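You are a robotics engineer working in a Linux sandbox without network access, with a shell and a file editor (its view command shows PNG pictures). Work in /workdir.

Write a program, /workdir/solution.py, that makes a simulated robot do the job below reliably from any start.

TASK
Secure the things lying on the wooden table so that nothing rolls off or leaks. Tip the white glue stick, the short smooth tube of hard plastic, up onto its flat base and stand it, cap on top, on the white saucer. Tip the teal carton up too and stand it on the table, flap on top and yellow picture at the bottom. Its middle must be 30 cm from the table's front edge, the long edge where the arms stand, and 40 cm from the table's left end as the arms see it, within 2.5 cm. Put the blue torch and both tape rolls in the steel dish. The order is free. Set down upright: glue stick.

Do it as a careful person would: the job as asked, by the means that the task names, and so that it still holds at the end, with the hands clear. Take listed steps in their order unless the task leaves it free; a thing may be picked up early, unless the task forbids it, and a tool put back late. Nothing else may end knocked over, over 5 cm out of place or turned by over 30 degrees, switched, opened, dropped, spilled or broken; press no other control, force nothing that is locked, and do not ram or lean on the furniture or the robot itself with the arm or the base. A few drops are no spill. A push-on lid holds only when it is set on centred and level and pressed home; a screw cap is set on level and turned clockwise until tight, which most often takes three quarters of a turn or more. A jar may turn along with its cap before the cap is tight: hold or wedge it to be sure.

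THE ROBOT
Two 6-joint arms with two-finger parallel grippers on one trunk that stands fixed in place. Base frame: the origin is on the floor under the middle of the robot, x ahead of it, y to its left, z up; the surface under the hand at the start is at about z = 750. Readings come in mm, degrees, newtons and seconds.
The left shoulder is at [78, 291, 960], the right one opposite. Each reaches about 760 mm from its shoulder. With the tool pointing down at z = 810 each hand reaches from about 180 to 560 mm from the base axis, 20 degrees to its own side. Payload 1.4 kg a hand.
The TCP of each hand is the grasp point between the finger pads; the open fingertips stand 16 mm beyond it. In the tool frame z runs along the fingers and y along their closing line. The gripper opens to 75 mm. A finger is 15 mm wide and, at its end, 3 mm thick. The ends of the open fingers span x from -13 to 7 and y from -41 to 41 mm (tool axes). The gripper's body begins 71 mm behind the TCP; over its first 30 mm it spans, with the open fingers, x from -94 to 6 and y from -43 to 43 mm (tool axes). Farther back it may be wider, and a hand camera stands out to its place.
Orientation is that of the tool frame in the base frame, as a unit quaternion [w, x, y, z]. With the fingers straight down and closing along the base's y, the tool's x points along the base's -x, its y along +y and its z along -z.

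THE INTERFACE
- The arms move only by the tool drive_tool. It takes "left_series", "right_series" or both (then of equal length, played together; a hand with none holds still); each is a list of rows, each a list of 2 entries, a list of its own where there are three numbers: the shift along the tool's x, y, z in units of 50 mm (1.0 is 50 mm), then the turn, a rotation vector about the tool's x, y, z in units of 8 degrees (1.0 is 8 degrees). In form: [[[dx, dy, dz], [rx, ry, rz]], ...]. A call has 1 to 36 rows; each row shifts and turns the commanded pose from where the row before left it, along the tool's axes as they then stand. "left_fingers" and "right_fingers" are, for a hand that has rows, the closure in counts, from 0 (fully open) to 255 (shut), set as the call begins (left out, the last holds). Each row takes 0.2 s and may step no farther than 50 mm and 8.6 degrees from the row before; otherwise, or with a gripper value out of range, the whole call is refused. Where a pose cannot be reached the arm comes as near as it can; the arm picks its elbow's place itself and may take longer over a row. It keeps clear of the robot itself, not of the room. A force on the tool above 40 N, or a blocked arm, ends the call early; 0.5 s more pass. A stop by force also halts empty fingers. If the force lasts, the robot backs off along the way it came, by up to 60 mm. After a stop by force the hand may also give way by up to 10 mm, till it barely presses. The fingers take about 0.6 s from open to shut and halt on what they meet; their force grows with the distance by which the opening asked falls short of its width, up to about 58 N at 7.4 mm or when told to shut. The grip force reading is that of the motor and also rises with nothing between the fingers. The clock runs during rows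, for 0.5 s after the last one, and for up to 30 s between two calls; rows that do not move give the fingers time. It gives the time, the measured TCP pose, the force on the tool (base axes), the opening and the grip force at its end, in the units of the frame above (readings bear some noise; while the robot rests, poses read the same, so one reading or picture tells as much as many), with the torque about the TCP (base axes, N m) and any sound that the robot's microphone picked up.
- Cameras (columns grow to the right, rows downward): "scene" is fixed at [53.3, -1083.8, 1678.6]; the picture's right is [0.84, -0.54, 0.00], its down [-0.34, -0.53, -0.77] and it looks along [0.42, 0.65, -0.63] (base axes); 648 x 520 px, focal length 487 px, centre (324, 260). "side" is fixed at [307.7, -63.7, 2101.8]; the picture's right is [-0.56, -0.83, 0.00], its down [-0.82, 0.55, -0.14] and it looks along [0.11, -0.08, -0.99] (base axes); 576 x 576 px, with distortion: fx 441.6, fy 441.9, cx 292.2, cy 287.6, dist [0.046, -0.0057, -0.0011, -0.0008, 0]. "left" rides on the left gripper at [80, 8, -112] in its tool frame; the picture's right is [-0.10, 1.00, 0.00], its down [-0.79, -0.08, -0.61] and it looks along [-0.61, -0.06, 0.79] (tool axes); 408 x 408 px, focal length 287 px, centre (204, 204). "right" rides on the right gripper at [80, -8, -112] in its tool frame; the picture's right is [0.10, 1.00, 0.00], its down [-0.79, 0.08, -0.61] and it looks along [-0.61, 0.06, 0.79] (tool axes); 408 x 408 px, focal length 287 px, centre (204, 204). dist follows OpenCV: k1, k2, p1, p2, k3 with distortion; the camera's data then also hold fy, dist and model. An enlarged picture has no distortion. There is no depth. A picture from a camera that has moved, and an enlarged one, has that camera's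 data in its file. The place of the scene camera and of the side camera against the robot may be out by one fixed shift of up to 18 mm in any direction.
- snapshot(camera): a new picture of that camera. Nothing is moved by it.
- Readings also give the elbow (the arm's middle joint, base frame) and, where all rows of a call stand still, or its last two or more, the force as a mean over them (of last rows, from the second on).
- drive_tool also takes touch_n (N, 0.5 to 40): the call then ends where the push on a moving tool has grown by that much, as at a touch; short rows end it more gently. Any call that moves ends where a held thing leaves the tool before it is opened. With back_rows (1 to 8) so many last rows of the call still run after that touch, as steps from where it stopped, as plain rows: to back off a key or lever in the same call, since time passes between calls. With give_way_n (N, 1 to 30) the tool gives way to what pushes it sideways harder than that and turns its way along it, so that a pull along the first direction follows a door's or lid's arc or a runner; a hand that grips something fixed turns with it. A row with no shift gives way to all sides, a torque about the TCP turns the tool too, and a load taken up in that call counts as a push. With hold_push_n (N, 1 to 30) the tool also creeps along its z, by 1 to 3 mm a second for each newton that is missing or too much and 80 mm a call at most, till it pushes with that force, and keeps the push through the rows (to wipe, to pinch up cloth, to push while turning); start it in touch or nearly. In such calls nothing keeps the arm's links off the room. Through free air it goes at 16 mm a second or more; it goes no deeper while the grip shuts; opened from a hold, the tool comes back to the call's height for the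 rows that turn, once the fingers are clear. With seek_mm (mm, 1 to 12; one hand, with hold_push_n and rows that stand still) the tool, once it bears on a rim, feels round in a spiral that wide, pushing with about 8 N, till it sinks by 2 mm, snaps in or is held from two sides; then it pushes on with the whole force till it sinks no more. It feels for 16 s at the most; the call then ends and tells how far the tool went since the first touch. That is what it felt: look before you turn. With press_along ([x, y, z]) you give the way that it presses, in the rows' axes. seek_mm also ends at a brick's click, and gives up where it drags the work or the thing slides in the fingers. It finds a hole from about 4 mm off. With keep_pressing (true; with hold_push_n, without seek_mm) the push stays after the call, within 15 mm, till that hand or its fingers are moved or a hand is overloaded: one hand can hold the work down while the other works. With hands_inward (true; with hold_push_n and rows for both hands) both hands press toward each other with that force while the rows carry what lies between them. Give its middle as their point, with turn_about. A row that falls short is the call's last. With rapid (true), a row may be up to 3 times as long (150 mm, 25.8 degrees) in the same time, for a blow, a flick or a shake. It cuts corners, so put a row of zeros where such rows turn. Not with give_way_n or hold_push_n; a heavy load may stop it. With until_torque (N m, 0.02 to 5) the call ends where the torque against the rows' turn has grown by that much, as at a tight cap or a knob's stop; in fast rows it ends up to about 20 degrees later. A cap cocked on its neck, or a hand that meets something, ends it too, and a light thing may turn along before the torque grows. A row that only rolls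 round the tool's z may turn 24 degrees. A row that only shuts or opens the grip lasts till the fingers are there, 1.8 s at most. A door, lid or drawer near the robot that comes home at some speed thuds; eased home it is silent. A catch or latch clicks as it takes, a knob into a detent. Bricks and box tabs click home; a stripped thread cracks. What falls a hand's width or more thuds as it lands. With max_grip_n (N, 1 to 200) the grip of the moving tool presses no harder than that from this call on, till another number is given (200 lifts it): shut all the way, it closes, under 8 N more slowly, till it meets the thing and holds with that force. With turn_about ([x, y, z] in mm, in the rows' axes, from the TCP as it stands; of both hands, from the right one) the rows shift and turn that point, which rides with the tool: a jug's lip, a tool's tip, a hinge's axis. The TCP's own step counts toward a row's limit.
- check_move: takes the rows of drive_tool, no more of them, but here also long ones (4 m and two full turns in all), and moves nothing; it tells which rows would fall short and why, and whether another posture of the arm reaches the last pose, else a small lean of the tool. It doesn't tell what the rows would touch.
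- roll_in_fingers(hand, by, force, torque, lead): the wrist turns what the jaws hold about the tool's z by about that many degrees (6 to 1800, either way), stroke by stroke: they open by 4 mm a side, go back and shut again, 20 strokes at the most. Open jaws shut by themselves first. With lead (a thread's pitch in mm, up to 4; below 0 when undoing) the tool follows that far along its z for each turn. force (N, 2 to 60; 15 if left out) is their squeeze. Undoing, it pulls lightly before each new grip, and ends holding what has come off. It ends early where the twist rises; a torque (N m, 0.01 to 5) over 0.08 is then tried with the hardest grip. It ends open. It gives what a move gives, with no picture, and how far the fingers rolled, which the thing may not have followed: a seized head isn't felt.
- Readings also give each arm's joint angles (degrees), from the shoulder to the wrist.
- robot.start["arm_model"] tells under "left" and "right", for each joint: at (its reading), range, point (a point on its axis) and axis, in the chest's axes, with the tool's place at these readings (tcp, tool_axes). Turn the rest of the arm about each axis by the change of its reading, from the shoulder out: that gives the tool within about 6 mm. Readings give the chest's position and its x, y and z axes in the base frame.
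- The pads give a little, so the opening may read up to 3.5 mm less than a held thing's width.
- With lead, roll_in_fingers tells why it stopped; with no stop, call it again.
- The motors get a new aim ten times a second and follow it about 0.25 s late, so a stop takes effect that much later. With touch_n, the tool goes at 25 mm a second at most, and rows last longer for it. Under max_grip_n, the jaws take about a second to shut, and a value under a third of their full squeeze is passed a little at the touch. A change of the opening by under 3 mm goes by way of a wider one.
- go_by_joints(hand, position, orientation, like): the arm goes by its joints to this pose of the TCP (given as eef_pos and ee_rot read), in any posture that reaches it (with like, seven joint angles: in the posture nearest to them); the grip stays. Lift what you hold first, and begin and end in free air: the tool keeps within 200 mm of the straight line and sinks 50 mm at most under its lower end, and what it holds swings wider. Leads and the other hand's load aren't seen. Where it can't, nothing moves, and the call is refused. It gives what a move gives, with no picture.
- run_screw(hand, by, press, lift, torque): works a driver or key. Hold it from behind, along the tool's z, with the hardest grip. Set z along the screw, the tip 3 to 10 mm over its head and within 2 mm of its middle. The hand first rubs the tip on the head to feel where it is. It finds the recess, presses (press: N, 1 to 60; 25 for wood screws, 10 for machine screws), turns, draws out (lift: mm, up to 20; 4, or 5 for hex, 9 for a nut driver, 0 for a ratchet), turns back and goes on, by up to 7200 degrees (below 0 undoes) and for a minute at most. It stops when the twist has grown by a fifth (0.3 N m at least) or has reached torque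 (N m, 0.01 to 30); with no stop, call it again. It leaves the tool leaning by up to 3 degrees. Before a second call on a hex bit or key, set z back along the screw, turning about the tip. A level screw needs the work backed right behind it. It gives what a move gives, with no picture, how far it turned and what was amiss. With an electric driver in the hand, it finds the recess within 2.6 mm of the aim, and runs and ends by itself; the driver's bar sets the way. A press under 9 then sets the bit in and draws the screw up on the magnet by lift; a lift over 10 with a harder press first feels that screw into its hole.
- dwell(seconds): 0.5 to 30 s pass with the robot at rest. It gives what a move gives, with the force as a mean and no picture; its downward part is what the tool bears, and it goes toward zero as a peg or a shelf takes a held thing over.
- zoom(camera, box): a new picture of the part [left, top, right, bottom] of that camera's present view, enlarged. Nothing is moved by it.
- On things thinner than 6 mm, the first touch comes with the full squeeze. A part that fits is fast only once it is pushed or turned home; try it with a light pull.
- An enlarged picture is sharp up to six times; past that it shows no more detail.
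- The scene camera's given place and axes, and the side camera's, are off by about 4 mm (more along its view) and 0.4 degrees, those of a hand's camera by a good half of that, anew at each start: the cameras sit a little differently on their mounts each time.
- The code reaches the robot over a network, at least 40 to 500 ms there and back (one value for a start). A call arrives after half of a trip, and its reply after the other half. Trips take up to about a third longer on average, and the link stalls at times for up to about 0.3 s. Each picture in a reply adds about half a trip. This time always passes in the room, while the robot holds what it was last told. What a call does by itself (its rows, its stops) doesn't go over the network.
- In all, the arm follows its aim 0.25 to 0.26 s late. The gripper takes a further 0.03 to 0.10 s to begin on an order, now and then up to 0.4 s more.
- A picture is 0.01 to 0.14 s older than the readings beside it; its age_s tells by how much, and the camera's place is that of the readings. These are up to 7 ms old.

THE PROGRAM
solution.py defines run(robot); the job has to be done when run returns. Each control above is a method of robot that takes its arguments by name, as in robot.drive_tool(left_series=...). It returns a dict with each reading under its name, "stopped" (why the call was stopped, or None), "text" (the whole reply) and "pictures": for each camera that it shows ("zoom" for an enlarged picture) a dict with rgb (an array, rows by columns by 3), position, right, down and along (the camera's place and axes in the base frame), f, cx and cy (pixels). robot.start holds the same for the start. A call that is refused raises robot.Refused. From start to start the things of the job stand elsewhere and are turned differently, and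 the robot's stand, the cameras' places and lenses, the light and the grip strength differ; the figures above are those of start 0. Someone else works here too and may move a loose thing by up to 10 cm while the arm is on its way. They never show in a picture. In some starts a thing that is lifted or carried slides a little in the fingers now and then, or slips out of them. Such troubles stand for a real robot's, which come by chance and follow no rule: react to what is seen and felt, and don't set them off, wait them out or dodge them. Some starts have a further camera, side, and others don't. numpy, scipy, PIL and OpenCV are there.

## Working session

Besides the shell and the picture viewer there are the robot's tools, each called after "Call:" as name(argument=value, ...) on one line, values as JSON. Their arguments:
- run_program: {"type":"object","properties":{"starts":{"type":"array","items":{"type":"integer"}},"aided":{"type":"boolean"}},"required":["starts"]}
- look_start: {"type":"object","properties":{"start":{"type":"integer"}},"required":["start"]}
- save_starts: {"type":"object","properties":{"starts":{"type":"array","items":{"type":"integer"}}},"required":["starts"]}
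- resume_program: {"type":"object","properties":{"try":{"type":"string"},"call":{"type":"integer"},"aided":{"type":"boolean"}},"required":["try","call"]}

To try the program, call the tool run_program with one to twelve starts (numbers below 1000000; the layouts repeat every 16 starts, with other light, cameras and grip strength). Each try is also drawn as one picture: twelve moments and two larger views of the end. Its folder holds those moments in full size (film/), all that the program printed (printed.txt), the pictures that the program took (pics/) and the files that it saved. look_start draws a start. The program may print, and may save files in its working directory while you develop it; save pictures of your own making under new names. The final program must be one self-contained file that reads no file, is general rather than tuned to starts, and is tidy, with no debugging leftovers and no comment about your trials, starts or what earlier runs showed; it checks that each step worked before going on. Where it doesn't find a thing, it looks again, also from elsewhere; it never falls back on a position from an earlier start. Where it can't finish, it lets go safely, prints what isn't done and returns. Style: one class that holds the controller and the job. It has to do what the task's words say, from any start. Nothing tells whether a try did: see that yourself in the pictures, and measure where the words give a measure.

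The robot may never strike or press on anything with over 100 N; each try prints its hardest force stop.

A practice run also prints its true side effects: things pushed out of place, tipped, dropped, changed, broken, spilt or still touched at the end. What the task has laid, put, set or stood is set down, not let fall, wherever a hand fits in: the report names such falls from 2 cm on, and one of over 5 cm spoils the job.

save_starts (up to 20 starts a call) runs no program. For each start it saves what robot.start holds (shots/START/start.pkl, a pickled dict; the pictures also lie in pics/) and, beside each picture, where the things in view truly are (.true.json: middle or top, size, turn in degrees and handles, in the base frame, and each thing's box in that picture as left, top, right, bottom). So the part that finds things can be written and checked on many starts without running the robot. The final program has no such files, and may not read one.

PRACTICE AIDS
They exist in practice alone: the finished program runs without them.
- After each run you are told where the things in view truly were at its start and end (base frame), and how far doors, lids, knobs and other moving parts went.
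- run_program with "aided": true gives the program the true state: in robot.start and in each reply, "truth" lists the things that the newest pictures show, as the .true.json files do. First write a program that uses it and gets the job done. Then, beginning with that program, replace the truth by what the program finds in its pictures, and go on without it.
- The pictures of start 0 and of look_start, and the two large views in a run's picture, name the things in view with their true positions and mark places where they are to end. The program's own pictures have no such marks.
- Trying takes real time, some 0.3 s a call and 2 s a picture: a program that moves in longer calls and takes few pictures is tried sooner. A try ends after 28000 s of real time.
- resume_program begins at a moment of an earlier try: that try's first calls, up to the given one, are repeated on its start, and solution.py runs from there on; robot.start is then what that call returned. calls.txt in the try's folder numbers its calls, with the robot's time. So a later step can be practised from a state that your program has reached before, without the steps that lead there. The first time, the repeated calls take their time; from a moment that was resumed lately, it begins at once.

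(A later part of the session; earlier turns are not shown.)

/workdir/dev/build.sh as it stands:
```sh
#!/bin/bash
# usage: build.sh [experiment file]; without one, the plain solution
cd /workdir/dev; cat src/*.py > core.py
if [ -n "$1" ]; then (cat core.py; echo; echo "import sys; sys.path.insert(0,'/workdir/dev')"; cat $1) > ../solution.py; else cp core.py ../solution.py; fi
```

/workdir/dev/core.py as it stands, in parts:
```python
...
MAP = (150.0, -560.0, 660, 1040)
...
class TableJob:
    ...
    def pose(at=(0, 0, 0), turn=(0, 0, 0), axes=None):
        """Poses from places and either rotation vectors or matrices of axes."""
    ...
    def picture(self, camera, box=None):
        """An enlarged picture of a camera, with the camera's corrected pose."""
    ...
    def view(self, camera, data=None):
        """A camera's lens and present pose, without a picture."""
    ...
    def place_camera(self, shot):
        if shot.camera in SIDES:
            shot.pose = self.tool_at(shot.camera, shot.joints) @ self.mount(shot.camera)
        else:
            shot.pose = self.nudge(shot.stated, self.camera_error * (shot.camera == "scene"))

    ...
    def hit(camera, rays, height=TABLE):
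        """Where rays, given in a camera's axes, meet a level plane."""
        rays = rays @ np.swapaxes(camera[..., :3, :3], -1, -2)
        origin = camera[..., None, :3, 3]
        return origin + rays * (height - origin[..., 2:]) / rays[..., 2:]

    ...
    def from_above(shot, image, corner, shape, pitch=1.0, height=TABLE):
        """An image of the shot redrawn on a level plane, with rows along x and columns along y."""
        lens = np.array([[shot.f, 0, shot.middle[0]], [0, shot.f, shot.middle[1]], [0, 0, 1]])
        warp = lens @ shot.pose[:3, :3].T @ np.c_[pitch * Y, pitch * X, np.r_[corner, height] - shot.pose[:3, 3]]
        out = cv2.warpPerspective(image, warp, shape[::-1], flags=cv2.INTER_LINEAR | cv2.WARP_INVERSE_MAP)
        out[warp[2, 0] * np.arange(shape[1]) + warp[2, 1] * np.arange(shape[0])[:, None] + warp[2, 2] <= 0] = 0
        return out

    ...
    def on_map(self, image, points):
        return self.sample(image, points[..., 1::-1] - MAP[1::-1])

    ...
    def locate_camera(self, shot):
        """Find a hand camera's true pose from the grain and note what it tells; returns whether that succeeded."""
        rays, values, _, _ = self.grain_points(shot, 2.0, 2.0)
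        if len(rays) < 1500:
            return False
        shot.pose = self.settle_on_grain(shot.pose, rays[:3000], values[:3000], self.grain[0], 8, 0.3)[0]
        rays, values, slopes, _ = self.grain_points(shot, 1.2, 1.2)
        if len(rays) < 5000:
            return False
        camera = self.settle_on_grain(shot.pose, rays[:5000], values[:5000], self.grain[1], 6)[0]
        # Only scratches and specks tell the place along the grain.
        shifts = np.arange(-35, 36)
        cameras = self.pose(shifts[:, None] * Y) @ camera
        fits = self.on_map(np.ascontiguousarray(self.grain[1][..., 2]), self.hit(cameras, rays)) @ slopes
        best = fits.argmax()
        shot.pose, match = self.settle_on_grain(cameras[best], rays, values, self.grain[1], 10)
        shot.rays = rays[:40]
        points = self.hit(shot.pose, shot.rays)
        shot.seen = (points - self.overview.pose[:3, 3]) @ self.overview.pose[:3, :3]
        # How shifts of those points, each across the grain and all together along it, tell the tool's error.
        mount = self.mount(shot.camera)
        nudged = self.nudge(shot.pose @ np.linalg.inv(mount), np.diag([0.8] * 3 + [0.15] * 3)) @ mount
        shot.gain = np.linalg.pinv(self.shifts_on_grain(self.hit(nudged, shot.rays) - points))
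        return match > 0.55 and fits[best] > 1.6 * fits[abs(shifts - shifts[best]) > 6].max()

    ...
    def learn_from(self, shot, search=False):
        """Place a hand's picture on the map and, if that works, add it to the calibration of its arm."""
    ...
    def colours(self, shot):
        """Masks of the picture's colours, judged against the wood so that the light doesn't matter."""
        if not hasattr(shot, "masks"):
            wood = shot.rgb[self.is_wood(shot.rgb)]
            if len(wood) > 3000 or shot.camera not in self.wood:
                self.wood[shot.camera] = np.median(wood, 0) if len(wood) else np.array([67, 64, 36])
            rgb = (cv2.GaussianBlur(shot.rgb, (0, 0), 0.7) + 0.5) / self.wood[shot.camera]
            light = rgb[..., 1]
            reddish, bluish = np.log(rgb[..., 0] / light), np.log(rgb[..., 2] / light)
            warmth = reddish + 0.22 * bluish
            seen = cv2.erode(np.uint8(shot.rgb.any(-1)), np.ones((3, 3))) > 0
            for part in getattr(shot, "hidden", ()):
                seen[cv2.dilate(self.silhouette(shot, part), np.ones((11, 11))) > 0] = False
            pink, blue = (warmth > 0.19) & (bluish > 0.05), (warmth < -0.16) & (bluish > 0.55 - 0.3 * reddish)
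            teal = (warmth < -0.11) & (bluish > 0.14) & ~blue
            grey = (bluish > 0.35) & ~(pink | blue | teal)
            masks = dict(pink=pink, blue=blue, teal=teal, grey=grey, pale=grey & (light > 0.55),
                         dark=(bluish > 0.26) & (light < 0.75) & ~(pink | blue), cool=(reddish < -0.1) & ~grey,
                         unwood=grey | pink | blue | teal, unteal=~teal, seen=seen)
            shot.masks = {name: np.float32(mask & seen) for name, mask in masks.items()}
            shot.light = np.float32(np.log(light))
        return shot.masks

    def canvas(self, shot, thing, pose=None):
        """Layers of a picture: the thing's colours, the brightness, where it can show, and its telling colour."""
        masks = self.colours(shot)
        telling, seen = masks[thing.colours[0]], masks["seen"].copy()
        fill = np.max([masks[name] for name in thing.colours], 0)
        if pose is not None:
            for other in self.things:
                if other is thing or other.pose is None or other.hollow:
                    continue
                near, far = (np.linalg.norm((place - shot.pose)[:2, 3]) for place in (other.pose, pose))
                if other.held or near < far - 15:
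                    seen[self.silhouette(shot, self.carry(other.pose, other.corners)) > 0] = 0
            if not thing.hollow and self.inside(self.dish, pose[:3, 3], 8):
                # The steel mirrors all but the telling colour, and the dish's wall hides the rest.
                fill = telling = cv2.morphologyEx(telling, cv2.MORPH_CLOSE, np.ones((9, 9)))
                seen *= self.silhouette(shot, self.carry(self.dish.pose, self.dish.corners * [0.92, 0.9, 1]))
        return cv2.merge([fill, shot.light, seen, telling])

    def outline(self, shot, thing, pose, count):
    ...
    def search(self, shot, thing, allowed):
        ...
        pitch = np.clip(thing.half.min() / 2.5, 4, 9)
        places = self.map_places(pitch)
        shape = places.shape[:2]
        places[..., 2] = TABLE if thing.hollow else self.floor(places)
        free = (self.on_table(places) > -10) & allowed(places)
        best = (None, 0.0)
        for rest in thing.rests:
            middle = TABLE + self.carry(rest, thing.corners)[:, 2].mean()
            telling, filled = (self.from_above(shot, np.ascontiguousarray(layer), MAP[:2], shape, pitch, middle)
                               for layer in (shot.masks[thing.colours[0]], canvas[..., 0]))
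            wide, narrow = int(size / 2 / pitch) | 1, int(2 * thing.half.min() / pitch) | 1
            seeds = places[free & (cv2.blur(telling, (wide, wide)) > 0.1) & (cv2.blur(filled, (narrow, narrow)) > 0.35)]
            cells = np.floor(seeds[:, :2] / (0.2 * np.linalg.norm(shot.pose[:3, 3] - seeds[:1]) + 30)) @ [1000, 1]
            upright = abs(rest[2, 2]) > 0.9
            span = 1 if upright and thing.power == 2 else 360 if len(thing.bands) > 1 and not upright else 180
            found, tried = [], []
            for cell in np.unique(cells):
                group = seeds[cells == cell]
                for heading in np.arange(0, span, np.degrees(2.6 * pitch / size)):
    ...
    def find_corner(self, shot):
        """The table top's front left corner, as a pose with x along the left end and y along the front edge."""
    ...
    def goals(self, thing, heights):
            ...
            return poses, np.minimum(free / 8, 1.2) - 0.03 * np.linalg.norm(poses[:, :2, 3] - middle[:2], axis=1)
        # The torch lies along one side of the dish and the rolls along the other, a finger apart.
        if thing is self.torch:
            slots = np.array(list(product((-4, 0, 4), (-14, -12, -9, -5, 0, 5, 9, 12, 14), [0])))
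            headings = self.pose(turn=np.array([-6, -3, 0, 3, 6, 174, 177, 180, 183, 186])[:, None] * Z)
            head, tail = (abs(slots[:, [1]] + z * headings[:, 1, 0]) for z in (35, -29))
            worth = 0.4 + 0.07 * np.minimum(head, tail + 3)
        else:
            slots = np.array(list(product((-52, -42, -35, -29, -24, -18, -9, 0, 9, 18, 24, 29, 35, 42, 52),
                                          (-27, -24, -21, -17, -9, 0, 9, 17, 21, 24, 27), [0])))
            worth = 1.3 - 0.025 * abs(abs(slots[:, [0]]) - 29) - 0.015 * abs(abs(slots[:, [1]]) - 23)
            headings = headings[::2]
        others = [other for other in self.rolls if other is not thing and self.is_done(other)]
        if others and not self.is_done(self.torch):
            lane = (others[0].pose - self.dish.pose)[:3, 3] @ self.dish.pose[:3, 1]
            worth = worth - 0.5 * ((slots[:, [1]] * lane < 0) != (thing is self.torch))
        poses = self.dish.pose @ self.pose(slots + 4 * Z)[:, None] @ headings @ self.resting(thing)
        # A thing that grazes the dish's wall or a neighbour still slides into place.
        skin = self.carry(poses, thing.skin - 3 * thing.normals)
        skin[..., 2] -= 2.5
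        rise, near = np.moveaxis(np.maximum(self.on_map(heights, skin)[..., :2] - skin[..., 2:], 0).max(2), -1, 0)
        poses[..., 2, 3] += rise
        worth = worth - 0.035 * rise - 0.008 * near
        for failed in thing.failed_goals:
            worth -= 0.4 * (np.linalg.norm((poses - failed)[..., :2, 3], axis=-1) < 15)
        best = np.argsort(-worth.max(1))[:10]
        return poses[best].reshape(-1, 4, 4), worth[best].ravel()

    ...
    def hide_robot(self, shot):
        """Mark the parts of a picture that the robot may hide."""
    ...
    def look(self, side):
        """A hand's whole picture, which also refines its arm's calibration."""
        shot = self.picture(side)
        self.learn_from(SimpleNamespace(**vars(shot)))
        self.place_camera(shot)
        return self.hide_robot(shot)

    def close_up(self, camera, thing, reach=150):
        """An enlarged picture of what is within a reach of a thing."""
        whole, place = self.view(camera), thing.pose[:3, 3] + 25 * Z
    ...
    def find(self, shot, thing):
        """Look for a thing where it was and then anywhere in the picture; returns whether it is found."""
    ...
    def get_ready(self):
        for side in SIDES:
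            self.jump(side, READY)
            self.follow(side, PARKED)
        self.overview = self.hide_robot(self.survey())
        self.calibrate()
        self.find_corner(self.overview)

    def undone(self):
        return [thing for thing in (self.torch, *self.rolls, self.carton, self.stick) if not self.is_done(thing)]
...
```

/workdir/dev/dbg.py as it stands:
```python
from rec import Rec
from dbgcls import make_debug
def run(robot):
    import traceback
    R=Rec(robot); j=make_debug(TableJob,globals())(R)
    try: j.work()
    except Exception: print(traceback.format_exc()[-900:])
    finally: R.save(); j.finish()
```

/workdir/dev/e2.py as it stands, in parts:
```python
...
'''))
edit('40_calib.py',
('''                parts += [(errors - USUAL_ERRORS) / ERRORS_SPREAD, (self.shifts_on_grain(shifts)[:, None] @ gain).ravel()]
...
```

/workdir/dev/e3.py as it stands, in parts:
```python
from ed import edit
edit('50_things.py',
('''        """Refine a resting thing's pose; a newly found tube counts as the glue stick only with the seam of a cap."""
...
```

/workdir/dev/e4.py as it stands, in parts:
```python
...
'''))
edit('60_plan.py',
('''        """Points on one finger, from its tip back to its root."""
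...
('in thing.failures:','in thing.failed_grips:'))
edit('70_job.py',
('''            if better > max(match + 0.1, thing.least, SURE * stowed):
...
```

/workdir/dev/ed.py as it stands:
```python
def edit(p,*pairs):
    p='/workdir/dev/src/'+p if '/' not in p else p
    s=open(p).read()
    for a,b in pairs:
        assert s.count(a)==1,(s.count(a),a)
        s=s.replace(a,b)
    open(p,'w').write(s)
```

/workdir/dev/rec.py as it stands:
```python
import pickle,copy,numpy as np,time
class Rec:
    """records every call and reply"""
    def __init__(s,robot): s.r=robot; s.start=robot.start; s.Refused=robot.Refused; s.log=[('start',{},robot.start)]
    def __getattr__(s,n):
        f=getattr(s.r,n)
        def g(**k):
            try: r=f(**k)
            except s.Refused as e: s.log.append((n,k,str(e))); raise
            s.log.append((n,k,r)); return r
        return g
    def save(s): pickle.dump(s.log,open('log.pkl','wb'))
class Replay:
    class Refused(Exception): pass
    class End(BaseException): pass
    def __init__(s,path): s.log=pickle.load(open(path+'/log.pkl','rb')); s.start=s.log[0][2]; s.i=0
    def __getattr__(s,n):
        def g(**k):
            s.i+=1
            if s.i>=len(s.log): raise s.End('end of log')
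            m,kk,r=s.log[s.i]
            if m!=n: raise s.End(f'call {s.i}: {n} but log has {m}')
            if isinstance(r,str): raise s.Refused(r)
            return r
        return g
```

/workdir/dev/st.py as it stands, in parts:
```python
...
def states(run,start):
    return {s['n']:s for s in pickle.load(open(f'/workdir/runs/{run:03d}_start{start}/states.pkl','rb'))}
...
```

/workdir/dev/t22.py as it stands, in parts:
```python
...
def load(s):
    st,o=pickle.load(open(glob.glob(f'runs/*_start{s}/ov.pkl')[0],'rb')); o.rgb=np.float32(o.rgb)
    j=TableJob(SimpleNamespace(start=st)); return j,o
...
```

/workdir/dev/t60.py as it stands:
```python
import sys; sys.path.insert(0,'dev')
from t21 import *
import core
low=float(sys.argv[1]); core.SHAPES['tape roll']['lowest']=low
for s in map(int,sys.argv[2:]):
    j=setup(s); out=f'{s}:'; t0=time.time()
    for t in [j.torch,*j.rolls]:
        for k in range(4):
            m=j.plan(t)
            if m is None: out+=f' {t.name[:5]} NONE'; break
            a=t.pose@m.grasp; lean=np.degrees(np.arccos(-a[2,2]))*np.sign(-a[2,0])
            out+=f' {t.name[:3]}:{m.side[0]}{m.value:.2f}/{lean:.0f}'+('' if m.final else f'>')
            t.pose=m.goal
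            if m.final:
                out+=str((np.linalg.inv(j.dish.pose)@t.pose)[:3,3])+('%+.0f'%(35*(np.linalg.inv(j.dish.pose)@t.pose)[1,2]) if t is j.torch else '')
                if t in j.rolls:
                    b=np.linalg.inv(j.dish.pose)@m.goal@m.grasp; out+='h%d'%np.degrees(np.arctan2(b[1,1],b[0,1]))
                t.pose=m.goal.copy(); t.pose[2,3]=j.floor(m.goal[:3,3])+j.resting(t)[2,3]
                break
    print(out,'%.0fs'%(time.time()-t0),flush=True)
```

```bash
cd /workdir/dev; cp core.py core20.py; python3 - <<'E'
from ed import edit
edit('60_plan.py',('product((-52, -42, -35, -29, -24, -18, -9, 0, 9, 18, 24, 29, 35, 42, 52),','product((-52, -42, -35, -29, -24, -18, 18, 24, 29, 35, 42, 52),'),
('''        poses[..., 2, 3] += rise
''','''        poses[..., 2, 3] += np.maximum(rise - 12, 0)
'''))
edit('50_things.py',('''            shot.masks = {name: np.float32(mask & seen) for name, mask in masks.items()}
''','''            shot.masks = {name: np.uint8(mask & seen) for name, mask in masks.items()}
'''),('''        return cv2.merge([fill, shot.light, seen, telling])
''','''        return np.dstack([fill, shot.light, seen, telling])
'''),('''            telling, filled = (self.from_above(shot, np.ascontiguousarray(layer), MAP[:2], shape, pitch, middle)
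                               for layer in (shot.masks[thing.colours[0]], canvas[..., 0]))
''','''            filled, _, _, telling = cv2.split(self.from_above(shot, canvas, MAP[:2], shape, pitch, middle))
'''))
edit('70_job.py',('''        shot = self.picture(side)
        self.learn_from(SimpleNamespace(**vars(shot)))
        self.place_camera(shot)
        return self.hide_robot(shot)
''','''        shot = self.picture(side)
        sight = SimpleNamespace(**vars(shot))
        self.learn_from(sight)
        del sight.rgb
        self.place_camera(shot)
        return self.hide_robot(shot)
'''),('''        self.find_corner(self.overview)
''','''        self.find_corner(self.overview)
        self.overview = self.view("scene")
'''))
E
cat src/*.py > core.py; cd /workdir; grep -n "masks" dev/core.py | cut -c1-150; python3 dev/t62.py runs/020_start113 2>&1 | tail -16; cat dev/t58.py
```

```text
683:        if not hasattr(shot, "masks"):
697:            masks = dict(pink=pink, blue=blue, teal=teal, grey=grey, pale=grey & (light > 0.55),
700:            shot.masks = {name: np.uint8(mask & seen) for name, mask in masks.items()}
702:        return shot.masks
706:        masks = self.colours(shot)
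707:        telling, seen = masks[thing.colours[0]], masks["seen"].copy()
708:        fill = np.max([masks[name] for name in thing.colours], 0)
757:            found = (under(shot.masks[colour], points) * seen).sum(1)
905:        masks = self.colours(shot)
906:        wood = self.from_above(shot, masks["seen"] - masks["unwood"], MAP[:2], MAP[2:]) > 0.5
910:        seen = self.from_above(shot, masks["seen"], MAP[:2], MAP[2:]) > 0.5
Trouble: something is in the way of the left arm.
Trouble: something is in the way of the right arm.
Trouble: the tape roll isn't where it was.
end of log
calls 328 overview [648 520] sights 19
survey peak, own, after (MB) (125, 73, 64)
calibrate peak, own, after (MB) (164, 150, 63)
find_corner peak, own, after (MB) (125, 62, 79)
find peak, own, after (MB) (127, 62, 91)
map_clutter peak, own, after (MB) (94, 11, 82)
plan peak, own, after (MB) (112, 61, 63)
travel peak, own, after (MB) (85, 0, 73)
look peak, own, after (MB) (134, 73, 63)
recheck peak, own, after (MB) (76, 12, 66)
look_at peak, own, after (MB) (196, 113, 86)
max rss 447
# true and best false match of each thing in first overviews
from st import *
out={}
for d in sorted(glob.glob('/workdir/runs/01[0-8]_start*/states.pkl'))[int(sys.argv[1])::2]:
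    S=[s for s in pickle.load(open(d,'rb')) if s['tag']=='overview']
    if not S: continue
    j,sh=at(S[0]); line=d[14:26]; P=[t.pose for t in j.things]
    if '104' in d: P[6 if P[6][0,3]>700 else 5]=j.pose([269,-258,762.5])
    for k,t in enumerate(j.things):
        t.pose=P[k]
    for k,t in enumerate(j.things):
        if P[k] is None: line+=' | '+t.name[:3]+' none'; continue
        own=[P[i][:3,3] for i,u in enumerate(j.things) if u.name==t.name and P[i] is not None]
        m=j.confirm(sh,t,P[k],True)[1]; line+=f' | {t.name[:3]} {m:.2f}'
        if k==6: continue
        t.pose=None
        p,f=j.search(sh,t,lambda q:np.all([np.linalg.norm((q-o)[...,:2],axis=-1)>45 for o in own],0)); t.pose=P[k]
        line+=f'/{f:.2f}'+(f'!{p[:2,3].round()}' if f>t.least-0.1 else '')
    print(line,flush=True)
```

```bash
cd /workdir; (python3 dev/t60.py 11 0 1 2 3 4 5 6 7 > /tmp/a.txt &  python3 dev/t60.py 11 8 9 10 11 12 13 14 15 > /tmp/b.txt; wait); cat /tmp/a.txt /tmp/b.txt
```

```text
0: tor:r1.17/43[  4. -12.  21.]-2 tap:r1.24/25[29. 21. 16.]h170 tap:r1.22/25[-29.  21.  16.]h-169 10s
1: tor:l1.21/38[  4. -12.  21.]-2 tap:l0.88/-0> tap:r1.24/25[29. 21. 16.]h169 tap:r0.85/-5> tap:r1.20/15[-24.  21.  16.]h-170 35s
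2: tor:r1.21/38[ -4. -12.  21.]-2 tap:r1.32/15[29. 24. 16.]h0 tap:r1.32/15[-29.  24.  16.]h0 9s
3: tor:l1.21/38[  4. -12.  21.]-2 tap:r1.14/25[29. 21. 16.]h169 tap:r1.19/25[-29.  21.  16.]h-170 9s
4: tor:l1.32/17[-4. 14. 21.]+2 tap:r1.18/15[ 29. -27.  16.]h-170 tap:r1.30/15[-24. -24.  16.]h179 10s
5: tor:l0.85/42[  4. -12.  21.]-4 tap:r1.30/15[-24.  24.  16.]h0 tap:r0.85/10[24. 27. 16.]h4 9s
6: tor:l0.77/13> tor:r1.43/13[ -4. -12.  21.]-2 tap:r1.30/15[29. 27. 16.]h-10 tap:r1.20/15[-24.  27.  16.]h4 12s
7: tor:l0.65/37> tor:r1.44/7[  4. -12.  21.]-2 tap:r1.21/25[-29.  21.  16.]h-170 tap:r1.12/20[24. 21. 16.]h170 10s
8: tor:l0.88/-2> tor:r1.31/-2[ 0. 12. 21.]+2 tap:r1.17/20[ 24. -24.  16.]h180 tap:r1.29/20[-24. -24.  16.]h180 14s
9: tor:l0.79/2> tor:r1.43/13[  4. -12.  21.]-2 tap:r1.24/25[29. 21. 16.]h169 tap:r1.19/25[-29.  21.  16.]h-170 11s
10: tor:l0.86/-2> tor:r1.28/27[-4. 12. 21.]+4 tap:r0.98/10[ 29. -27.  16.]h-175 tap:r0.71/-0> tap:r1.09/15[-24. -27.  16.]h179 25s
11: tor:l0.43/32> tor:r1.26/7[  4. -12.  21.]-2 tap:r1.22/25[-29.  21.  16.]h-170 tap:r1.14/15[24. 21. 16.]h170 11s
12: tor:r1.18/37[  4. -12.  21.]-4 tap:r1.30/15[-24.  24.  16.]h0 tap:r0.62/10[24. 27. 16.]h4 16s
13: tor:l1.05/37[  4. -12.  21.]-4 tap:r1.32/15[-29.  24.  16.]h0 tap:r1.08/15[18. 27. 16.]h0 12s
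14: tor:l1.18/32[ 4. 12. 21.]+4 tap:r1.30/15[-24. -21.  16.]h-10 tap:r0.95/25[ 24. -21.  16.]h4 10s
15: tor:l0.77/-3> tor:r1.30/22[  4. -14.  21.]-2 tap:r1.30/15[-24.  24.  16.]h0 tap:r1.30/15[24. 24. 16.]h0 11s
```

```bash
cd /workdir/dev; python3 - <<'E'
from ed import edit
edit('40_calib.py',('''        cameras = self.pose(shifts[:, None] * Y) @ camera
        fits = self.on_map(np.ascontiguousarray(self.grain[1][..., 2]), self.hit(cameras, rays)) @ slopes
''','''        cameras, specks = self.pose(shifts[:, None] * Y) @ camera, np.ascontiguousarray(self.grain[1][..., 2])
        fits = np.array([self.on_map(specks, self.hit(camera, rays)) @ slopes for camera in cameras])
'''))
E
cat src/*.py > core.py; cd /workdir; python3 dev/t62.py runs/020_start113 2>&1 | tail -13; cd dev; sed -i 's/01\[0-8\]_start/0[12][0789]_start/' t58.py; (python3 t58.py 0 > /tmp/a.txt & python3 t58.py 1 > /tmp/b.txt; wait); cat /tmp/a.txt /tmp/b.txt
```

```text
end of log
calls 328 overview [648 520] sights 19
survey peak, own, after (MB) (125, 73, 64)
calibrate peak, own, after (MB) (105, 91, 63)
find_corner peak, own, after (MB) (125, 62, 79)
find peak, own, after (MB) (127, 62, 91)
map_clutter peak, own, after (MB) (94, 11, 82)
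plan peak, own, after (MB) (112, 61, 63)
travel peak, own, after (MB) (85, 0, 73)
look peak, own, after (MB) (71, 10, 63)
recheck peak, own, after (MB) (76, 12, 66)
look_at peak, own, after (MB) (106, 23, 86)
max rss 365
010_start16/ | dis 0.92/0.43 | sau 1.00/0.46 | car 0.89/0.57 | tor 0.87/0.33 | glu none | tap 0.91/0.00 | tap 1.00
010_start18/ | dis 0.95/0.35 | sau 1.00/0.36 | car 0.95/0.73![423.  -5.] | tor 0.95/0.23 | glu 1.00/0.30 | tap 0.90/0.46 | tap 0.93
018_start104 | dis 0.93/0.40 | sau 0.95/0.35 | car 0.97/0.70![399.  -5.] | tor 0.87/0.29 | glu 1.00/0.22 | tap 0.89/0.53 | tap 0.85
019_start106 | dis 0.93/0.35 | sau 0.98/0.39 | car 0.91/0.69![336. -26.] | tor 0.86/0.49![208. 244.] | glu 0.98/0.29 | tap 0.98/0.58![749.  -7.] | tap 0.97
019_start108 | dis 0.95/0.35 | sau 1.00/0.31 | car 0.92/0.54 | tor 0.90/0.23 | glu 0.99/0.30 | tap 0.99/0.00 | tap 0.93
019_start110 | dis 0.88/0.41 | sau 1.00/0.30 | car 0.97/0.70![455.  93.] | tor 0.79/0.30 | glu 0.99/0.50 | tap 0.94/0.00 | tap 0.92
020_start113 | dis 0.92/0.47 | sau 0.99/0.32 | car 0.97/0.72![345.  43.] | tor 0.84/0.28 | glu 1.00/0.29 | tap 0.87/0.43 | tap 0.98
020_start115 | dis 0.85/0.30 | sau 1.00/0.37 | car 0.92/0.61![444.  96.] | tor 0.94/0.53![459. 401.] | glu 0.96/0.31 | tap 0.94/0.00 | tap 0.93
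020_start117 | dis 0.83/0.38 | sau 1.00/0.35 | car 0.93/0.64![764. 362.] | tor 0.89/0.26 | glu 0.99/0.26 | tap 1.00/0.38 | tap 0.99
010_start17/ | dis 0.89/0.35 | sau 0.93/0.38 | car 0.97/0.57 | tor 0.75/0.46 | glu 0.98/0.32 | tap 0.92/0.36 | tap 0.91
010_start19/ | dis 0.81/0.31 | sau 1.00/0.34 | car 0.93/0.75![438. 107.] | tor 0.92/0.48![460. 380.] | glu 0.98/0.25 | tap 0.91/0.00 | tap 0.91
019_start104 | dis 0.94/0.34 | sau 1.00/0.38 | car 0.95/0.75![402.  -5.] | tor 0.85/0.33 | glu 0.99/0.21 | tap 0.82/0.95![321. -79.] | tap 0.82
019_start107 | dis 0.96/0.34 | sau 1.00/0.39 | car 0.92/0.66![ 302. -433.] | tor 0.86/0.30 | glu 0.91/0.31 | tap 0.98/0.00 | tap 0.87
019_start109 | dis 0.88/0.43 | sau 1.00/0.38 | car 0.92/0.66![624. 375.] | tor 0.86/0.44 | glu 0.98/0.29 | tap 1.00/0.49 | tap 0.95
020_start112 | dis 0.97/0.49 | sau 1.00/0.45 | car 0.88/0.59 | tor 0.77/0.29 | glu 0.96/0.28 | tap 1.00/0.16 | tap 0.90
020_start114 | dis 0.96/0.34 | sau 1.00/0.38 | car 0.98/0.70![396.  -6.] | tor 0.97/0.29 | glu 1.00/0.28 | tap 0.97/0.42 | tap 0.88
020_start116 | dis 0.94/0.36 | sau 1.00/0.36 | car 0.94/0.61![747. 412.] | tor 0.75/0.38 | glu 0.99/0.39 | tap 1.00/0.49 | tap 0.93
020_start118 | dis 0.95/0.29 | sau 0.99/0.32 | car 0.94/0.72![482. 110.] | tor 0.93/0.48![338. 351.] | glu 1.00/0.28 | tap 0.99/0.00 | tap 0.90
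```

```bash
cd /workdir/dev; awk 'length>120' core.py; ./build.sh dbg.py
```

```text
(no output)
```

Call:
run_program(starts=[111,119,120,121,122,123])

```text
start 111: the program ran to its end; ended at 654 s after 340 calls; force stops 0; side effects: none; picture: runs/021_start111/film.png
truly, at the start (base frame, mm): glue stick middle [314.0, 168.0, 760.0], turned -90.0 degrees; saucer top [552.0, 175.0, 755.0], turned 180.0 degrees; cough syrup carton middle [400.0, 51.0, 771.0], turned 0.0 degrees; table top top [715.0, -200.0, 750.0], turned -90.0 degrees; pocket torch middle [475.0, 353.0, 767.0], turned 111.0 degrees; dressing dish top [411.0, -223.0, 754.0], turned 165.0 degrees; plaster tape roll middle [303.0, 5.0, 762.0], turned -102.0 degrees; plaster tape roll middle [275.0, -109.0, 762.0], turned 90.0 degrees; glue stick cap middle [282.0, 168.0, 760.0], turned -90.0 degrees; carton flap middle [400.0, 123.0, 771.0], turned to -0.0 degrees (shut 0.0, open 88.0); steel dressing dish middle [411.0, -223.0, 769.0], turned 165.0 degrees; torch switch middle [475.0, 355.0, 784.0], slid to 0.0 (shut 0.0, open 8.0); saucer middle [552.0, 175.0, 759.0], turned 180.0 degrees; long wrapped bandage middle [566.0, -216.0, 762.0]; torn foil wrapper middle [662.0, -269.0, 753.0]; paper scrap middle [628.0, -333.0, 754.0]
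truly, at the end (base frame, mm): glue stick middle [555.0, 183.0, 791.0], turned 109.0 degrees; saucer top [552.0, 175.0, 755.0], turned 180.0 degrees; cough syrup carton middle [546.0, -9.0, 821.0], turned -60.0 degrees; table top top [715.0, -200.0, 750.0], turned -90.0 degrees; pocket torch middle [408.0, -214.0, 771.0], turned -11.0 degrees; dressing dish top [410.0, -225.0, 754.0], turned 165.0 degrees; plaster tape roll middle [431.0, -254.0, 766.0], turned -158.0 degrees; plaster tape roll middle [384.0, -243.0, 766.0], turned 52.0 degrees
truly, parts that move: carton flap turns from 0 (shut) to 88 (open) degrees: -0 at the start, -0 to -0 on the way, -0 at the end; torch switch slides from 0 (shut) to 8 (open) mm: 0 at the start, 0 to 0 on the way, 0 at the end; clear case lid turns from 0 (shut) to 95 (open) degrees: -0 at the start, -0 to -0 on the way, -0 at the end; red latch turns from 0 (shut) to 70 (open) degrees: 0 at the start, 0 to 0 on the way, 0 at the end; first-aid box lid turns from 0 (shut) to 90 (open) degrees: -0 at the start, -0 to -0 on the way, -0 at the end
corner [251.6 406.3 750. ] 0.26 sights 12
torch l stop v0.74 lean 18>18 [384. -73. 767.]
torch r goal v1.45 lean 2>2 [ 416. -205.  771.]
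Trouble: the right arm stopped: stopped in row 6 (right hand): the held thing left the tool; the commanded pose is now the measured one.
torch r goal v1.43 lean 13>13 [ 418. -230.  771.]
Trouble: the right arm stopped: stopped in row 6 (right hand): the held thing left the tool; the commanded pose is now the measured one.
torch r goal v1.16 lean 17>17 [ 416. -205.  771.]
tape  r goal v1.32 lean 15>15 [ 436. -249.  766.]
tape  r goal v1.19 lean 20>20 [ 384. -237.  766.]
carto l goal v0.89 lean 45>45 [549.  -0. 821.]
glue  r goal v0.97 lean 25>65 [558. 184. 796.]
overview lost ['glue stick']
saucer (array([561., 193., 796.]), array([0., 0., 1.])) 0.98
All is done.

start 119: the program ran to its end; ended at 662 s after 356 calls; force stops 0; side effects: none; picture: runs/021_start119/film.png
truly, at the start (base frame, mm): glue stick middle [414.0, 118.0, 760.0], turned -90.0 degrees; saucer top [631.0, 123.0, 755.0], turned 6.0 degrees; cough syrup carton middle [500.0, 1.0, 771.0], turned 0.0 degrees; table top top [815.0, -250.0, 750.0], turned -90.0 degrees; pocket torch middle [527.0, 241.0, 767.0], turned 16.0 degrees; dressing dish top [465.0, -264.0, 754.0], turned -72.0 degrees; plaster tape roll middle [382.0, 35.0, 762.0], turned 65.0 degrees; plaster tape roll middle [385.0, -69.0, 762.0], turned 138.0 degrees; glue stick cap middle [382.0, 118.0, 760.0], turned -90.0 degrees; carton flap middle [500.0, 73.0, 771.0], turned to -0.0 degrees (shut 0.0, open 88.0); steel dressing dish middle [465.0, -264.0, 769.0], turned -72.0 degrees; torch switch middle [530.0, 241.0, 784.0], slid to 0.0 (shut 0.0, open 8.0); saucer middle [631.0, 123.0, 759.0], turned 6.0 degrees; long wrapped bandage middle [666.0, -266.0, 762.0]
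truly, at the end (base frame, mm): glue stick middle [628.0, 124.0, 791.0], turned 16.0 degrees; saucer top [631.0, 123.0, 755.0], turned 6.0 degrees; cough syrup carton middle [649.0, -50.0, 821.0], turned -141.0 degrees; table top top [815.0, -250.0, 750.0], turned -90.0 degrees; pocket torch middle [457.0, -271.0, 771.0], turned 110.0 degrees; dressing dish top [466.0, -264.0, 754.0], turned -71.0 degrees; plaster tape roll middle [496.0, -283.0, 766.0], turned -44.0 degrees; plaster tape roll middle [481.0, -241.0, 766.0], turned 146.0 degrees
truly, parts that move: carton flap turns from 0 (shut) to 88 (open) degrees: -0 at the start, -0 to -0 on the way, -0 at the end; torch switch slides from 0 (shut) to 8 (open) mm: 0 at the start, 0 to 0 on the way, 0 at the end; red latch turns from 0 (shut) to 70 (open) degrees: 0 at the start, 0 to 0 on the way, 0 at the end; clear case lid turns from 0 (shut) to 95 (open) degrees: -0 at the start, -0 to -0 on the way, -0 at the end; first-aid box lid turns from 0 (shut) to 90 (open) degrees: -0 at the start, -0 to -0 on the way, -0 at the end
corner [345.9 350.1 750. ] 0.16 sights 12
torch l stop v0.62 lean 37>37 [ 477. -130.  767.]
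torch r goal v1.35 lean 7>7 [ 454. -271.  771.]
tape  r goal v1.10 lean 25>25 [ 494. -285.  766.]
carto r stop v0.86 lean 25>25 [477. -40. 771.]
carto l goal v1.40 lean 20>70 [647. -49. 821.]
glue  l goal v0.94 lean 40>50 [622. 125. 796.]
overview lost ['glue stick']
saucer (array([628., 125., 796.]), array([0., 0., 1.])) 0.93
tape  r goal v0.47 lean 0>0 [ 481. -239.  766.]
overview lost ['glue stick']
saucer (array([628., 125., 796.]), array([0., 0., 1.])) 0.94
All is done.

start 120: the program ran to its end; ended at 681 s after 306 calls; force stops 0; side effects: none; picture: runs/021_start120/film.png
truly, at the start (base frame, mm): glue stick middle [314.0, 68.0, 760.0], turned -90.0 degrees; saucer top [569.0, 51.0, 755.0], turned -176.0 degrees; cough syrup carton middle [400.0, -49.0, 771.0], turned 0.0 degrees; table top top [715.0, -300.0, 750.0], turned -90.0 degrees; pocket torch middle [454.0, 213.0, 767.0], turned 123.0 degrees; dressing dish top [412.0, -321.0, 754.0], turned 1.0 degrees; plaster tape roll middle [321.0, -71.0, 762.0], turned 63.0 degrees; plaster tape roll middle [271.0, -250.0, 762.0], turned 155.0 degrees; glue stick cap middle [282.0, 68.0, 760.0], turned -90.0 degrees; steel dressing dish middle [412.0, -321.0, 769.0], turned 1.0 degrees; carton flap middle [400.0, 23.0, 771.0], turned to -0.0 degrees (shut 0.0, open 88.0); torch switch middle [452.0, 215.0, 784.0], slid to 0.0 (shut 0.0, open 8.0); long wrapped bandage middle [566.0, -316.0, 762.0]; saucer middle [569.0, 51.0, 759.0], turned -176.0 degrees; torn foil wrapper middle [662.0, -369.0, 753.0]; paper scrap middle [628.0, -433.0, 754.0]
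truly, at the end (base frame, mm): glue stick middle [569.0, 54.0, 791.0], turned 103.0 degrees; saucer top [569.0, 51.0, 755.0], turned -176.0 degrees; cough syrup carton middle [545.0, -93.0, 821.0], turned -120.0 degrees; table top top [715.0, -300.0, 750.0], turned -90.0 degrees; pocket torch middle [417.0, -313.0, 771.0], turned 176.0 degrees; dressing dish top [411.0, -323.0, 754.0], turned 1.0 degrees; plaster tape roll middle [385.0, -346.0, 766.0], turned 163.0 degrees; plaster tape roll middle [431.0, -347.0, 766.0], turned 135.0 degrees
truly, parts that move: carton flap turns from 0 (shut) to 88 (open) degrees: -0 at the start, -0 to 1 on the way, 0 at the end; torch switch slides from 0 (shut) to 8 (open) mm: 0 at the start, 0 to 0 on the way, -0 at the end; red latch turns from 0 (shut) to 70 (open) degrees: 0 at the start, 0 to 0 on the way, 0 at the end; clear case lid turns from 0 (shut) to 95 (open) degrees: -0 at the start, -0 to -0 on the way, -0 at the end; first-aid box lid turns from 0 (shut) to 90 (open) degrees: -0 at the start, -0 to -0 on the way, -0 at the end
corner [255.2 299.5 750. ] -0.04 sights 12
torch l stop v0.87 lean 2>2 [385. 119. 767.]
torch r goal v1.29 lean 7>7 [ 419. -311.  771.]
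tape  r goal v1.32 lean 15>15 [ 392. -350.  766.]
tape  r goal v1.02 lean 10>10 [ 440. -351.  766.]
carto r goal v1.28 lean 5>85 [ 555. -101.  821.]
glue  l stop v0.91 lean 0>0 [355.  59. 760.]
glue  r goal v1.36 lean 30>60 [577.  52. 796.]
overview lost ['glue stick']
saucer (array([574.,  55., 796.]), array([0., 0., 1.])) 0.89
All is done.

start 121: the program ran to its end; ended at 569 s after 280 calls; force stops 0; side effects: none; picture: runs/021_start121/film.png
truly, at the start (base frame, mm): glue stick middle [364.0, 168.0, 760.0], turned -90.0 degrees; saucer top [575.0, 172.0, 755.0], turned -87.0 degrees; cough syrup carton middle [450.0, 51.0, 771.0], turned 0.0 degrees; table top top [765.0, -200.0, 750.0], turned -90.0 degrees; pocket torch middle [422.0, 305.0, 767.0], turned -106.0 degrees; dressing dish top [492.0, -276.0, 754.0], turned -79.0 degrees; plaster tape roll middle [349.0, 20.0, 762.0], turned 32.0 degrees; plaster tape roll middle [357.0, 90.0, 762.0], turned -140.0 degrees; glue stick cap middle [332.0, 168.0, 760.0], turned -90.0 degrees; torch switch middle [422.0, 302.0, 784.0], slid to 0.0 (shut 0.0, open 8.0); carton flap middle [450.0, 123.0, 771.0], turned to -0.0 degrees (shut 0.0, open 88.0); saucer middle [575.0, 172.0, 759.0], turned -87.0 degrees; steel dressing dish middle [492.0, -276.0, 769.0], turned -79.0 degrees
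truly, at the end (base frame, mm): glue stick middle [579.0, 169.0, 791.0], turned 13.0 degrees; saucer top [575.0, 172.0, 755.0], turned -87.0 degrees; cough syrup carton middle [600.0, 0.0, 821.0], turned -170.0 degrees; table top top [765.0, -200.0, 750.0], turned -90.0 degrees; pocket torch middle [503.0, -279.0, 771.0], turned 98.0 degrees; dressing dish top [491.0, -277.0, 754.0], turned -80.0 degrees; plaster tape roll middle [465.0, -252.0, 767.0], turned -28.0 degrees; plaster tape roll middle [475.0, -310.0, 767.0], turned 145.0 degrees
truly, parts that move: torch switch slides from 0 (shut) to 8 (open) mm: 0 at the start, 0 to 0 on the way, -0 at the end; carton flap turns from 0 (shut) to 88 (open) degrees: -0 at the start, -0 to -0 on the way, -0 at the end; red latch turns from 0 (shut) to 70 (open) degrees: 0 at the start, 0 to 0 on the way, 0 at the end; clear case lid turns from 0 (shut) to 95 (open) degrees: -0 at the start, -0 to -0 on the way, -0 at the end; first-aid box lid turns from 0 (shut) to 90 (open) degrees: -0 at the start, -0 to -0 on the way, -0 at the end
corner [301.4 406.  750. ] 0.44 sights 12
torch l stop v0.79 lean 2>2 [375. -73. 767.]
torch r goal v1.43 lean 13>13 [ 514. -271.  771.]
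tape  r goal v1.27 lean 20>20 [ 467. -245.  766.]
tape  r goal v1.32 lean 15>15 [ 481. -303.  766.]
carto l goal v1.22 lean 25>65 [604.   8. 821.]
glue  l goal v1.29 lean 40>50 [582. 181. 796.]
overview lost ['glue stick']
saucer (array([585., 175., 796.]), array([0., 0., 1.])) 0.87
All is done.

start 122: the program ran to its end; ended at 772 s after 356 calls; force stops 0; side effects: none; picture: runs/021_start122/film.png
truly, at the start (base frame, mm): glue stick middle [263.0, 118.0, 760.0], turned -90.0 degrees; saucer top [500.0, 227.0, 755.0], turned 46.0 degrees; cough syrup carton middle [350.0, 1.0, 771.0], turned 0.0 degrees; table top top [665.0, -250.0, 750.0], turned -90.0 degrees; pocket torch middle [259.0, 241.0, 767.0], turned -178.0 degrees; dressing dish top [360.0, -321.0, 754.0], turned -36.0 degrees; plaster tape roll middle [217.0, 54.0, 762.0], turned -91.0 degrees; plaster tape roll middle [214.0, -244.0, 762.0], turned -109.0 degrees; glue stick cap middle [231.0, 118.0, 760.0], turned -90.0 degrees; carton flap middle [350.0, 73.0, 771.0], turned to -0.0 degrees (shut 0.0, open 88.0); torch switch middle [256.0, 241.0, 784.0], slid to 0.0 (shut 0.0, open 8.0); steel dressing dish middle [360.0, -321.0, 769.0], turned -36.0 degrees; long wrapped bandage middle [516.0, -266.0, 762.0]; saucer middle [500.0, 227.0, 759.0], turned 46.0 degrees; red latch middle [710.0, -113.0, 848.0], turned to 0.0 degrees (shut 0.0, open 70.0); torn foil wrapper middle [612.0, -319.0, 753.0]
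truly, at the end (base frame, mm): glue stick middle [503.0, 227.0, 791.0], turned 95.0 degrees; saucer top [500.0, 227.0, 755.0], turned 47.0 degrees; cough syrup carton middle [506.0, -49.0, 821.0], turned -110.0 degrees; table top top [665.0, -250.0, 750.0], turned -90.0 degrees; pocket torch middle [370.0, -317.0, 771.0], turned 141.0 degrees; dressing dish top [360.0, -323.0, 754.0], turned -36.0 degrees; plaster tape roll middle [326.0, -325.0, 766.0], turned -46.0 degrees; plaster tape roll middle [367.0, -356.0, 766.0], turned -139.0 degrees
truly, parts that move: carton flap turns from 0 (shut) to 88 (open) degrees: -0 at the start, -0 to 0.3 on the way, -0 at the end; torch switch slides from 0 (shut) to 8 (open) mm: 0 at the start, 0 to 0 on the way, -0 at the end; red latch turns from 0 (shut) to 70 (open) degrees: 0 at the start, 0 to 0 on the way, 0 at the end; clear case lid turns from 0 (shut) to 95 (open) degrees: -0 at the start, -0 to -0 on the way, -0 at the end; first-aid box lid turns from 0 (shut) to 90 (open) degrees: -0 at the start, -0 to -0 on the way, -0 at the end
corner [197. 358. 750.] 0.0 sights 12
torch l stop v0.87 lean 2>2 [387. 148. 767.]
torch r goal v1.37 lean 28>28 [ 370. -307.  771.]
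tape  r goal v0.79 lean 10>10 [ 321. -319.  766.]
carto r goal v1.28 lean 5>85 [497. -42. 821.]
glue  l stop v0.90 lean 0>0 [297. 148. 760.]
glue  l goal v1.36 lean 30>60 [500. 233. 796.]
overview lost ['glue stick']
saucer (array([503., 236., 796.]), array([0., 0., 1.])) 1.03
tape  r stop v0.48 lean 10>10 [ 267. -212.  762.]
overview lost ['glue stick']
saucer (array([503., 236., 796.]), array([0., 0., 1.])) 1.01
tape  r goal v0.91 lean 15>15 [ 364. -350.  766.]
overview lost ['glue stick']
saucer (array([503., 236., 796.]), array([0., 0., 1.])) 1.0
All is done.

start 123: the program ran to its end; ended at 574 s after 286 calls; force stops 0; side effects: none; picture: runs/021_start123/film.png
truly, at the start (base frame, mm): glue stick middle [364.0, 168.0, 760.0], turned -90.0 degrees; saucer top [632.0, 248.0, 755.0], turned 12.0 degrees; cough syrup carton middle [450.0, 51.0, 771.0], turned 0.0 degrees; table top top [765.0, -200.0, 750.0], turned -90.0 degrees; pocket torch middle [434.0, 290.0, 767.0], turned 22.0 degrees; dressing dish top [435.0, -192.0, 754.0], turned -128.0 degrees; plaster tape roll middle [385.0, 80.0, 762.0], turned 155.0 degrees; plaster tape roll middle [349.0, -44.0, 762.0], turned -117.0 degrees; glue stick cap middle [332.0, 168.0, 760.0], turned -90.0 degrees; carton flap middle [450.0, 123.0, 771.0], turned to -0.0 degrees (shut 0.0, open 88.0); torch switch middle [436.0, 291.0, 784.0], slid to 0.0 (shut 0.0, open 8.0); steel dressing dish middle [435.0, -192.0, 769.0], turned -128.0 degrees; saucer middle [632.0, 248.0, 759.0], turned 12.0 degrees; long wrapped bandage middle [616.0, -216.0, 762.0]
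truly, at the end (base frame, mm): glue stick middle [637.0, 246.0, 791.0], turned 145.0 degrees; saucer top [632.0, 248.0, 755.0], turned 12.0 degrees; cough syrup carton middle [600.0, 3.0, 821.0], turned -170.0 degrees; table top top [765.0, -200.0, 750.0], turned -90.0 degrees; pocket torch middle [442.0, -203.0, 771.0], turned 50.0 degrees; dressing dish top [435.0, -193.0, 754.0], turned -129.0 degrees; plaster tape roll middle [402.0, -197.0, 766.0], turned 128.0 degrees; plaster tape roll middle [435.0, -158.0, 767.0], turned 157.0 degrees
truly, parts that move: carton flap turns from 0 (shut) to 88 (open) degrees: -0 at the start, -0 to 0.1 on the way, -0 at the end; torch switch slides from 0 (shut) to 8 (open) mm: 0 at the start, 0 to 0 on the way, -0 at the end; red latch turns from 0 (shut) to 70 (open) degrees: 0 at the start, 0 to 0 on the way, 0 at the end; clear case lid turns from 0 (shut) to 95 (open) degrees: -0 at the start, -0 to -0 on the way, -0 at the end; first-aid box lid turns from 0 (shut) to 90 (open) degrees: -0 at the start, -0 to -0 on the way, -0 at the end
corner [303.8 404.  750. ] 0.24 sights 12
torch l stop v0.68 lean 27>27 [526. -75. 767.]
torch r goal v1.32 lean 17>17 [ 451. -200.  771.]
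tape  r goal v1.25 lean 25>25 [ 403. -194.  766.]
tape  r goal v1.32 lean 15>15 [ 440. -151.  766.]
carto l goal v0.90 lean 25>65 [605.   5. 821.]
glue  l goal v1.29 lean 40>50 [641. 255. 796.]
overview lost ['glue stick']
saucer (array([644., 252., 796.]), array([0., 0., 1.])) 0.87
All is done.
```

```bash
cd /workdir; grep -n "fingers 0.0" -B2 -A2 runs/021_start111/dbg.txt | cut -c1-150 | head -26; grep -n "torch" runs/021_start111/dbg.txt | cut -c1-120 | head -16; python3 - <<'E'
import pickle,glob,sys
sys.path.insert(0,'dev')
for d in sorted(glob.glob('runs/0*_start*/dbg.txt')):
    L=open(d).read().split('\n')
    for i,l in enumerate(L):
        if 'left the tool' in l:
            m=[x for x in L[:i] if ' goal v' in x or ' stop v' in x]
            print(d[5:18],m[-1].split('] ',1)[1][:34] if m else '',l[l.find('stopped in'):][:30],L[i-1][-24:])
S=pickle.load(open('runs/021_start111/states.pkl','rb')); print([(s['n'],s['tag']) for s in S[:20]])
E
```

```text
24-[54 t=154 cpu=49]   close_in left None
25-[54 t=154 cpu=49]   settle [-0.   0.7 -1.6] -> [-0.   0.7 -1.6] [0.1 0.2 0.1] calls 0 bias [0. 0. 0. 0. 0. 0.]
26:[55 t=156 cpu=49]   fingers 0.0 -> 28.2 26.7
27-[57 t=159 cpu=49]   straight [485.4 346.2 826.6] miss [-2.6  0.2 -5.1] F [-6.1 -1.6 -2.6] w 28.2
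28-[58 t=160 cpu=49]   settle [-2.6  0.2 -5.1] -> [ 1.5 -0.7 -1.9] [ 0.1  0.1 -0.1] calls 1 bias [ 0.  -0.4 -0.1 -0.1 -0.  -0.1]
--
66-[92 t=217 cpu=55]   close_in left None
67-[92 t=217 cpu=55]   settle [ 1.3 -0.2  0.3] -> [ 1.3 -0.2  0.3] [ 0.3 -0.3 -0. ] calls 0 bias [0. 0. 0. 0. 0. 0.]
68:[93 t=219 cpu=55]   fingers 0.0 -> 28.4 31.0
69-[95 t=221 cpu=56]   STOP the right arm stopped: stopped in row 6 (right hand): the held thing left the tool; the commanded pose is now the measured
70-[95 t=221 cpu=56] RECOVER
--
93-[114 t=258 cpu=62]   close_in left None
94-[116 t=260 cpu=62]   settle [-1.3 -1.   1.6] -> [-0.7 -1.3 -1.2] [-0.   0.2 -0.1] calls 2 bias [-0.  -0.1  0.1 -0.2  0.   0.1]
95:[117 t=262 cpu=62]   fingers 0.0 -> 28.6 26.1
96-[119 t=264 cpu=62]   STOP the right arm stopped: stopped in row 6 (right hand): the held thing left the tool; the commanded pose is now the measure
97-[119 t=264 cpu=62] RECOVER
--
121-[139 t=301 cpu=67]   close_in left None
122-[140 t=302 cpu=67]   settle [-1.2 -0.6 -1.6] -> [-0.2 -0.6 -1.1] [-0.   0.  -0.1] calls 1 bias [-0.  -0.2  0.  -0.1 -0.   0. ]
123:[141 t=304 cpu=67]   fingers 0.0 -> 28.6 30.6
124-[143 t=306 cpu=67]   straight [397.2 -92.2 826.6] miss [-2.1 -2.3 -5. ] F [-0.4  1.1 -5. ] w 28.6
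125-[144 t=308 cpu=67]   settle [-2.1 -2.3 -5. ] -> [0.1 0.7 0.5] [-0.   0.2  0.2] calls 1 bias [ 0.1 -0.1 -0.5  0.5 -0.1 -0.1]
--
168-[179 t=370 cpu=78]   close_in left None
169-[179 t=370 cpu=78]   settle [1.  1.6 0.3] -> [1.  1.6 0.3] [ 0.2 -0.4  0. ] calls 0 bias [0. 0. 0. 0. 0. 0.]
7:[45 t=106 cpu=38]   search scene torch [479.1 361.4 767. ] 0.91
12:[45 t=106 cpu=48] torch l stop v0.74 lean 18>18 [384. -73. 767.]
16:[48 t=146 cpu=49]   confirm left torch [478.4 363.8 767. ] d [-0.7  2.4] -0.1 0.86
49:[83 t=192 cpu=53]   confirm scene torch [386.8 -75.5 767. ] d [ 2.9 -2.4] 0.1 0.9
54:[83 t=192 cpu=54] torch r goal v1.45 lean 2>2 [ 416. -205.  771.]
58:[86 t=208 cpu=55]   confirm right torch [386.3 -74.2 767. ] d [ 2.4 -1.1] 0.2 0.85
77:[106 t=236 cpu=59]   search scene torch [386.7 -79.8 767. ] 0.89
82:[106 t=236 cpu=60] torch r goal v1.43 lean 13>13 [ 418. -230.  771.]
86:[109 t=250 cpu=61]   confirm right torch [386.  -77.4 767. ] d [-0.7  2.4] 0.6 0.87
104:[130 t=276 cpu=65]   search scene torch [384.8 -80.9 767. ] 0.88
109:[130 t=276 cpu=66] torch r goal v1.16 lean 17>17 [ 416. -205.  771.]
113:[133 t=292 cpu=67]   confirm right torch [384.  -78.5 767. ] d [-0.8  2.4] 0.4 0.85
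145:[161 t=332 cpu=70]   confirm right torch [ 416.1 -204.2  771. ] d [2.7 1.8] 2.8 0.7
146:[161 t=332 cpu=71]   search right torch [ 416.1 -204.4  771. ] 0.7
154:[170 t=343 cpu=74]   search scene torch None 0.0
193:[200 t=400 cpu=81]   confirm right torch [ 416.8 -204.4  771. ] d [0.3 0.3] 0.2 0.63
011_start20/d torch l goal v1.30 lean 17>17 [419 stopped in row 7 (left hand):  fingers 0.0 -> 28.5 27.0
019_start104/ torch l stop v0.86 lean 2>2 [380.  stopped in row 6 (left hand):  fingers 0.0 -> 28.7 28.1
019_start104/ torch r goal v1.36 lean 28>28 [ 41 stopped in row 6 (right hand): fingers 0.0 -> 28.5 25.5
021_start111/ torch r goal v1.45 lean 2>2 [ 416. stopped in row 6 (right hand): fingers 0.0 -> 28.4 31.0
021_start111/ torch r goal v1.43 lean 13>13 [ 41 stopped in row 6 (right hand): fingers 0.0 -> 28.6 26.1
[(1, 'overview'), (2, 'torch'), (3, 'gripped'), (4, 'lifted'), (5, 'brought'), (6, 'overview'), (7, 'torch'), (8, 'gripped'), (9, 'overview'), (10, 'torch'), (11, 'gripped'), (12, 'overview'), (13, 'torch'), (14, 'gripped'), (15, 'lifted'), (16, 'brought'), (17, 'dish'), (18, 'dish'), (19, 'torch'), (20, 'overview')]
```

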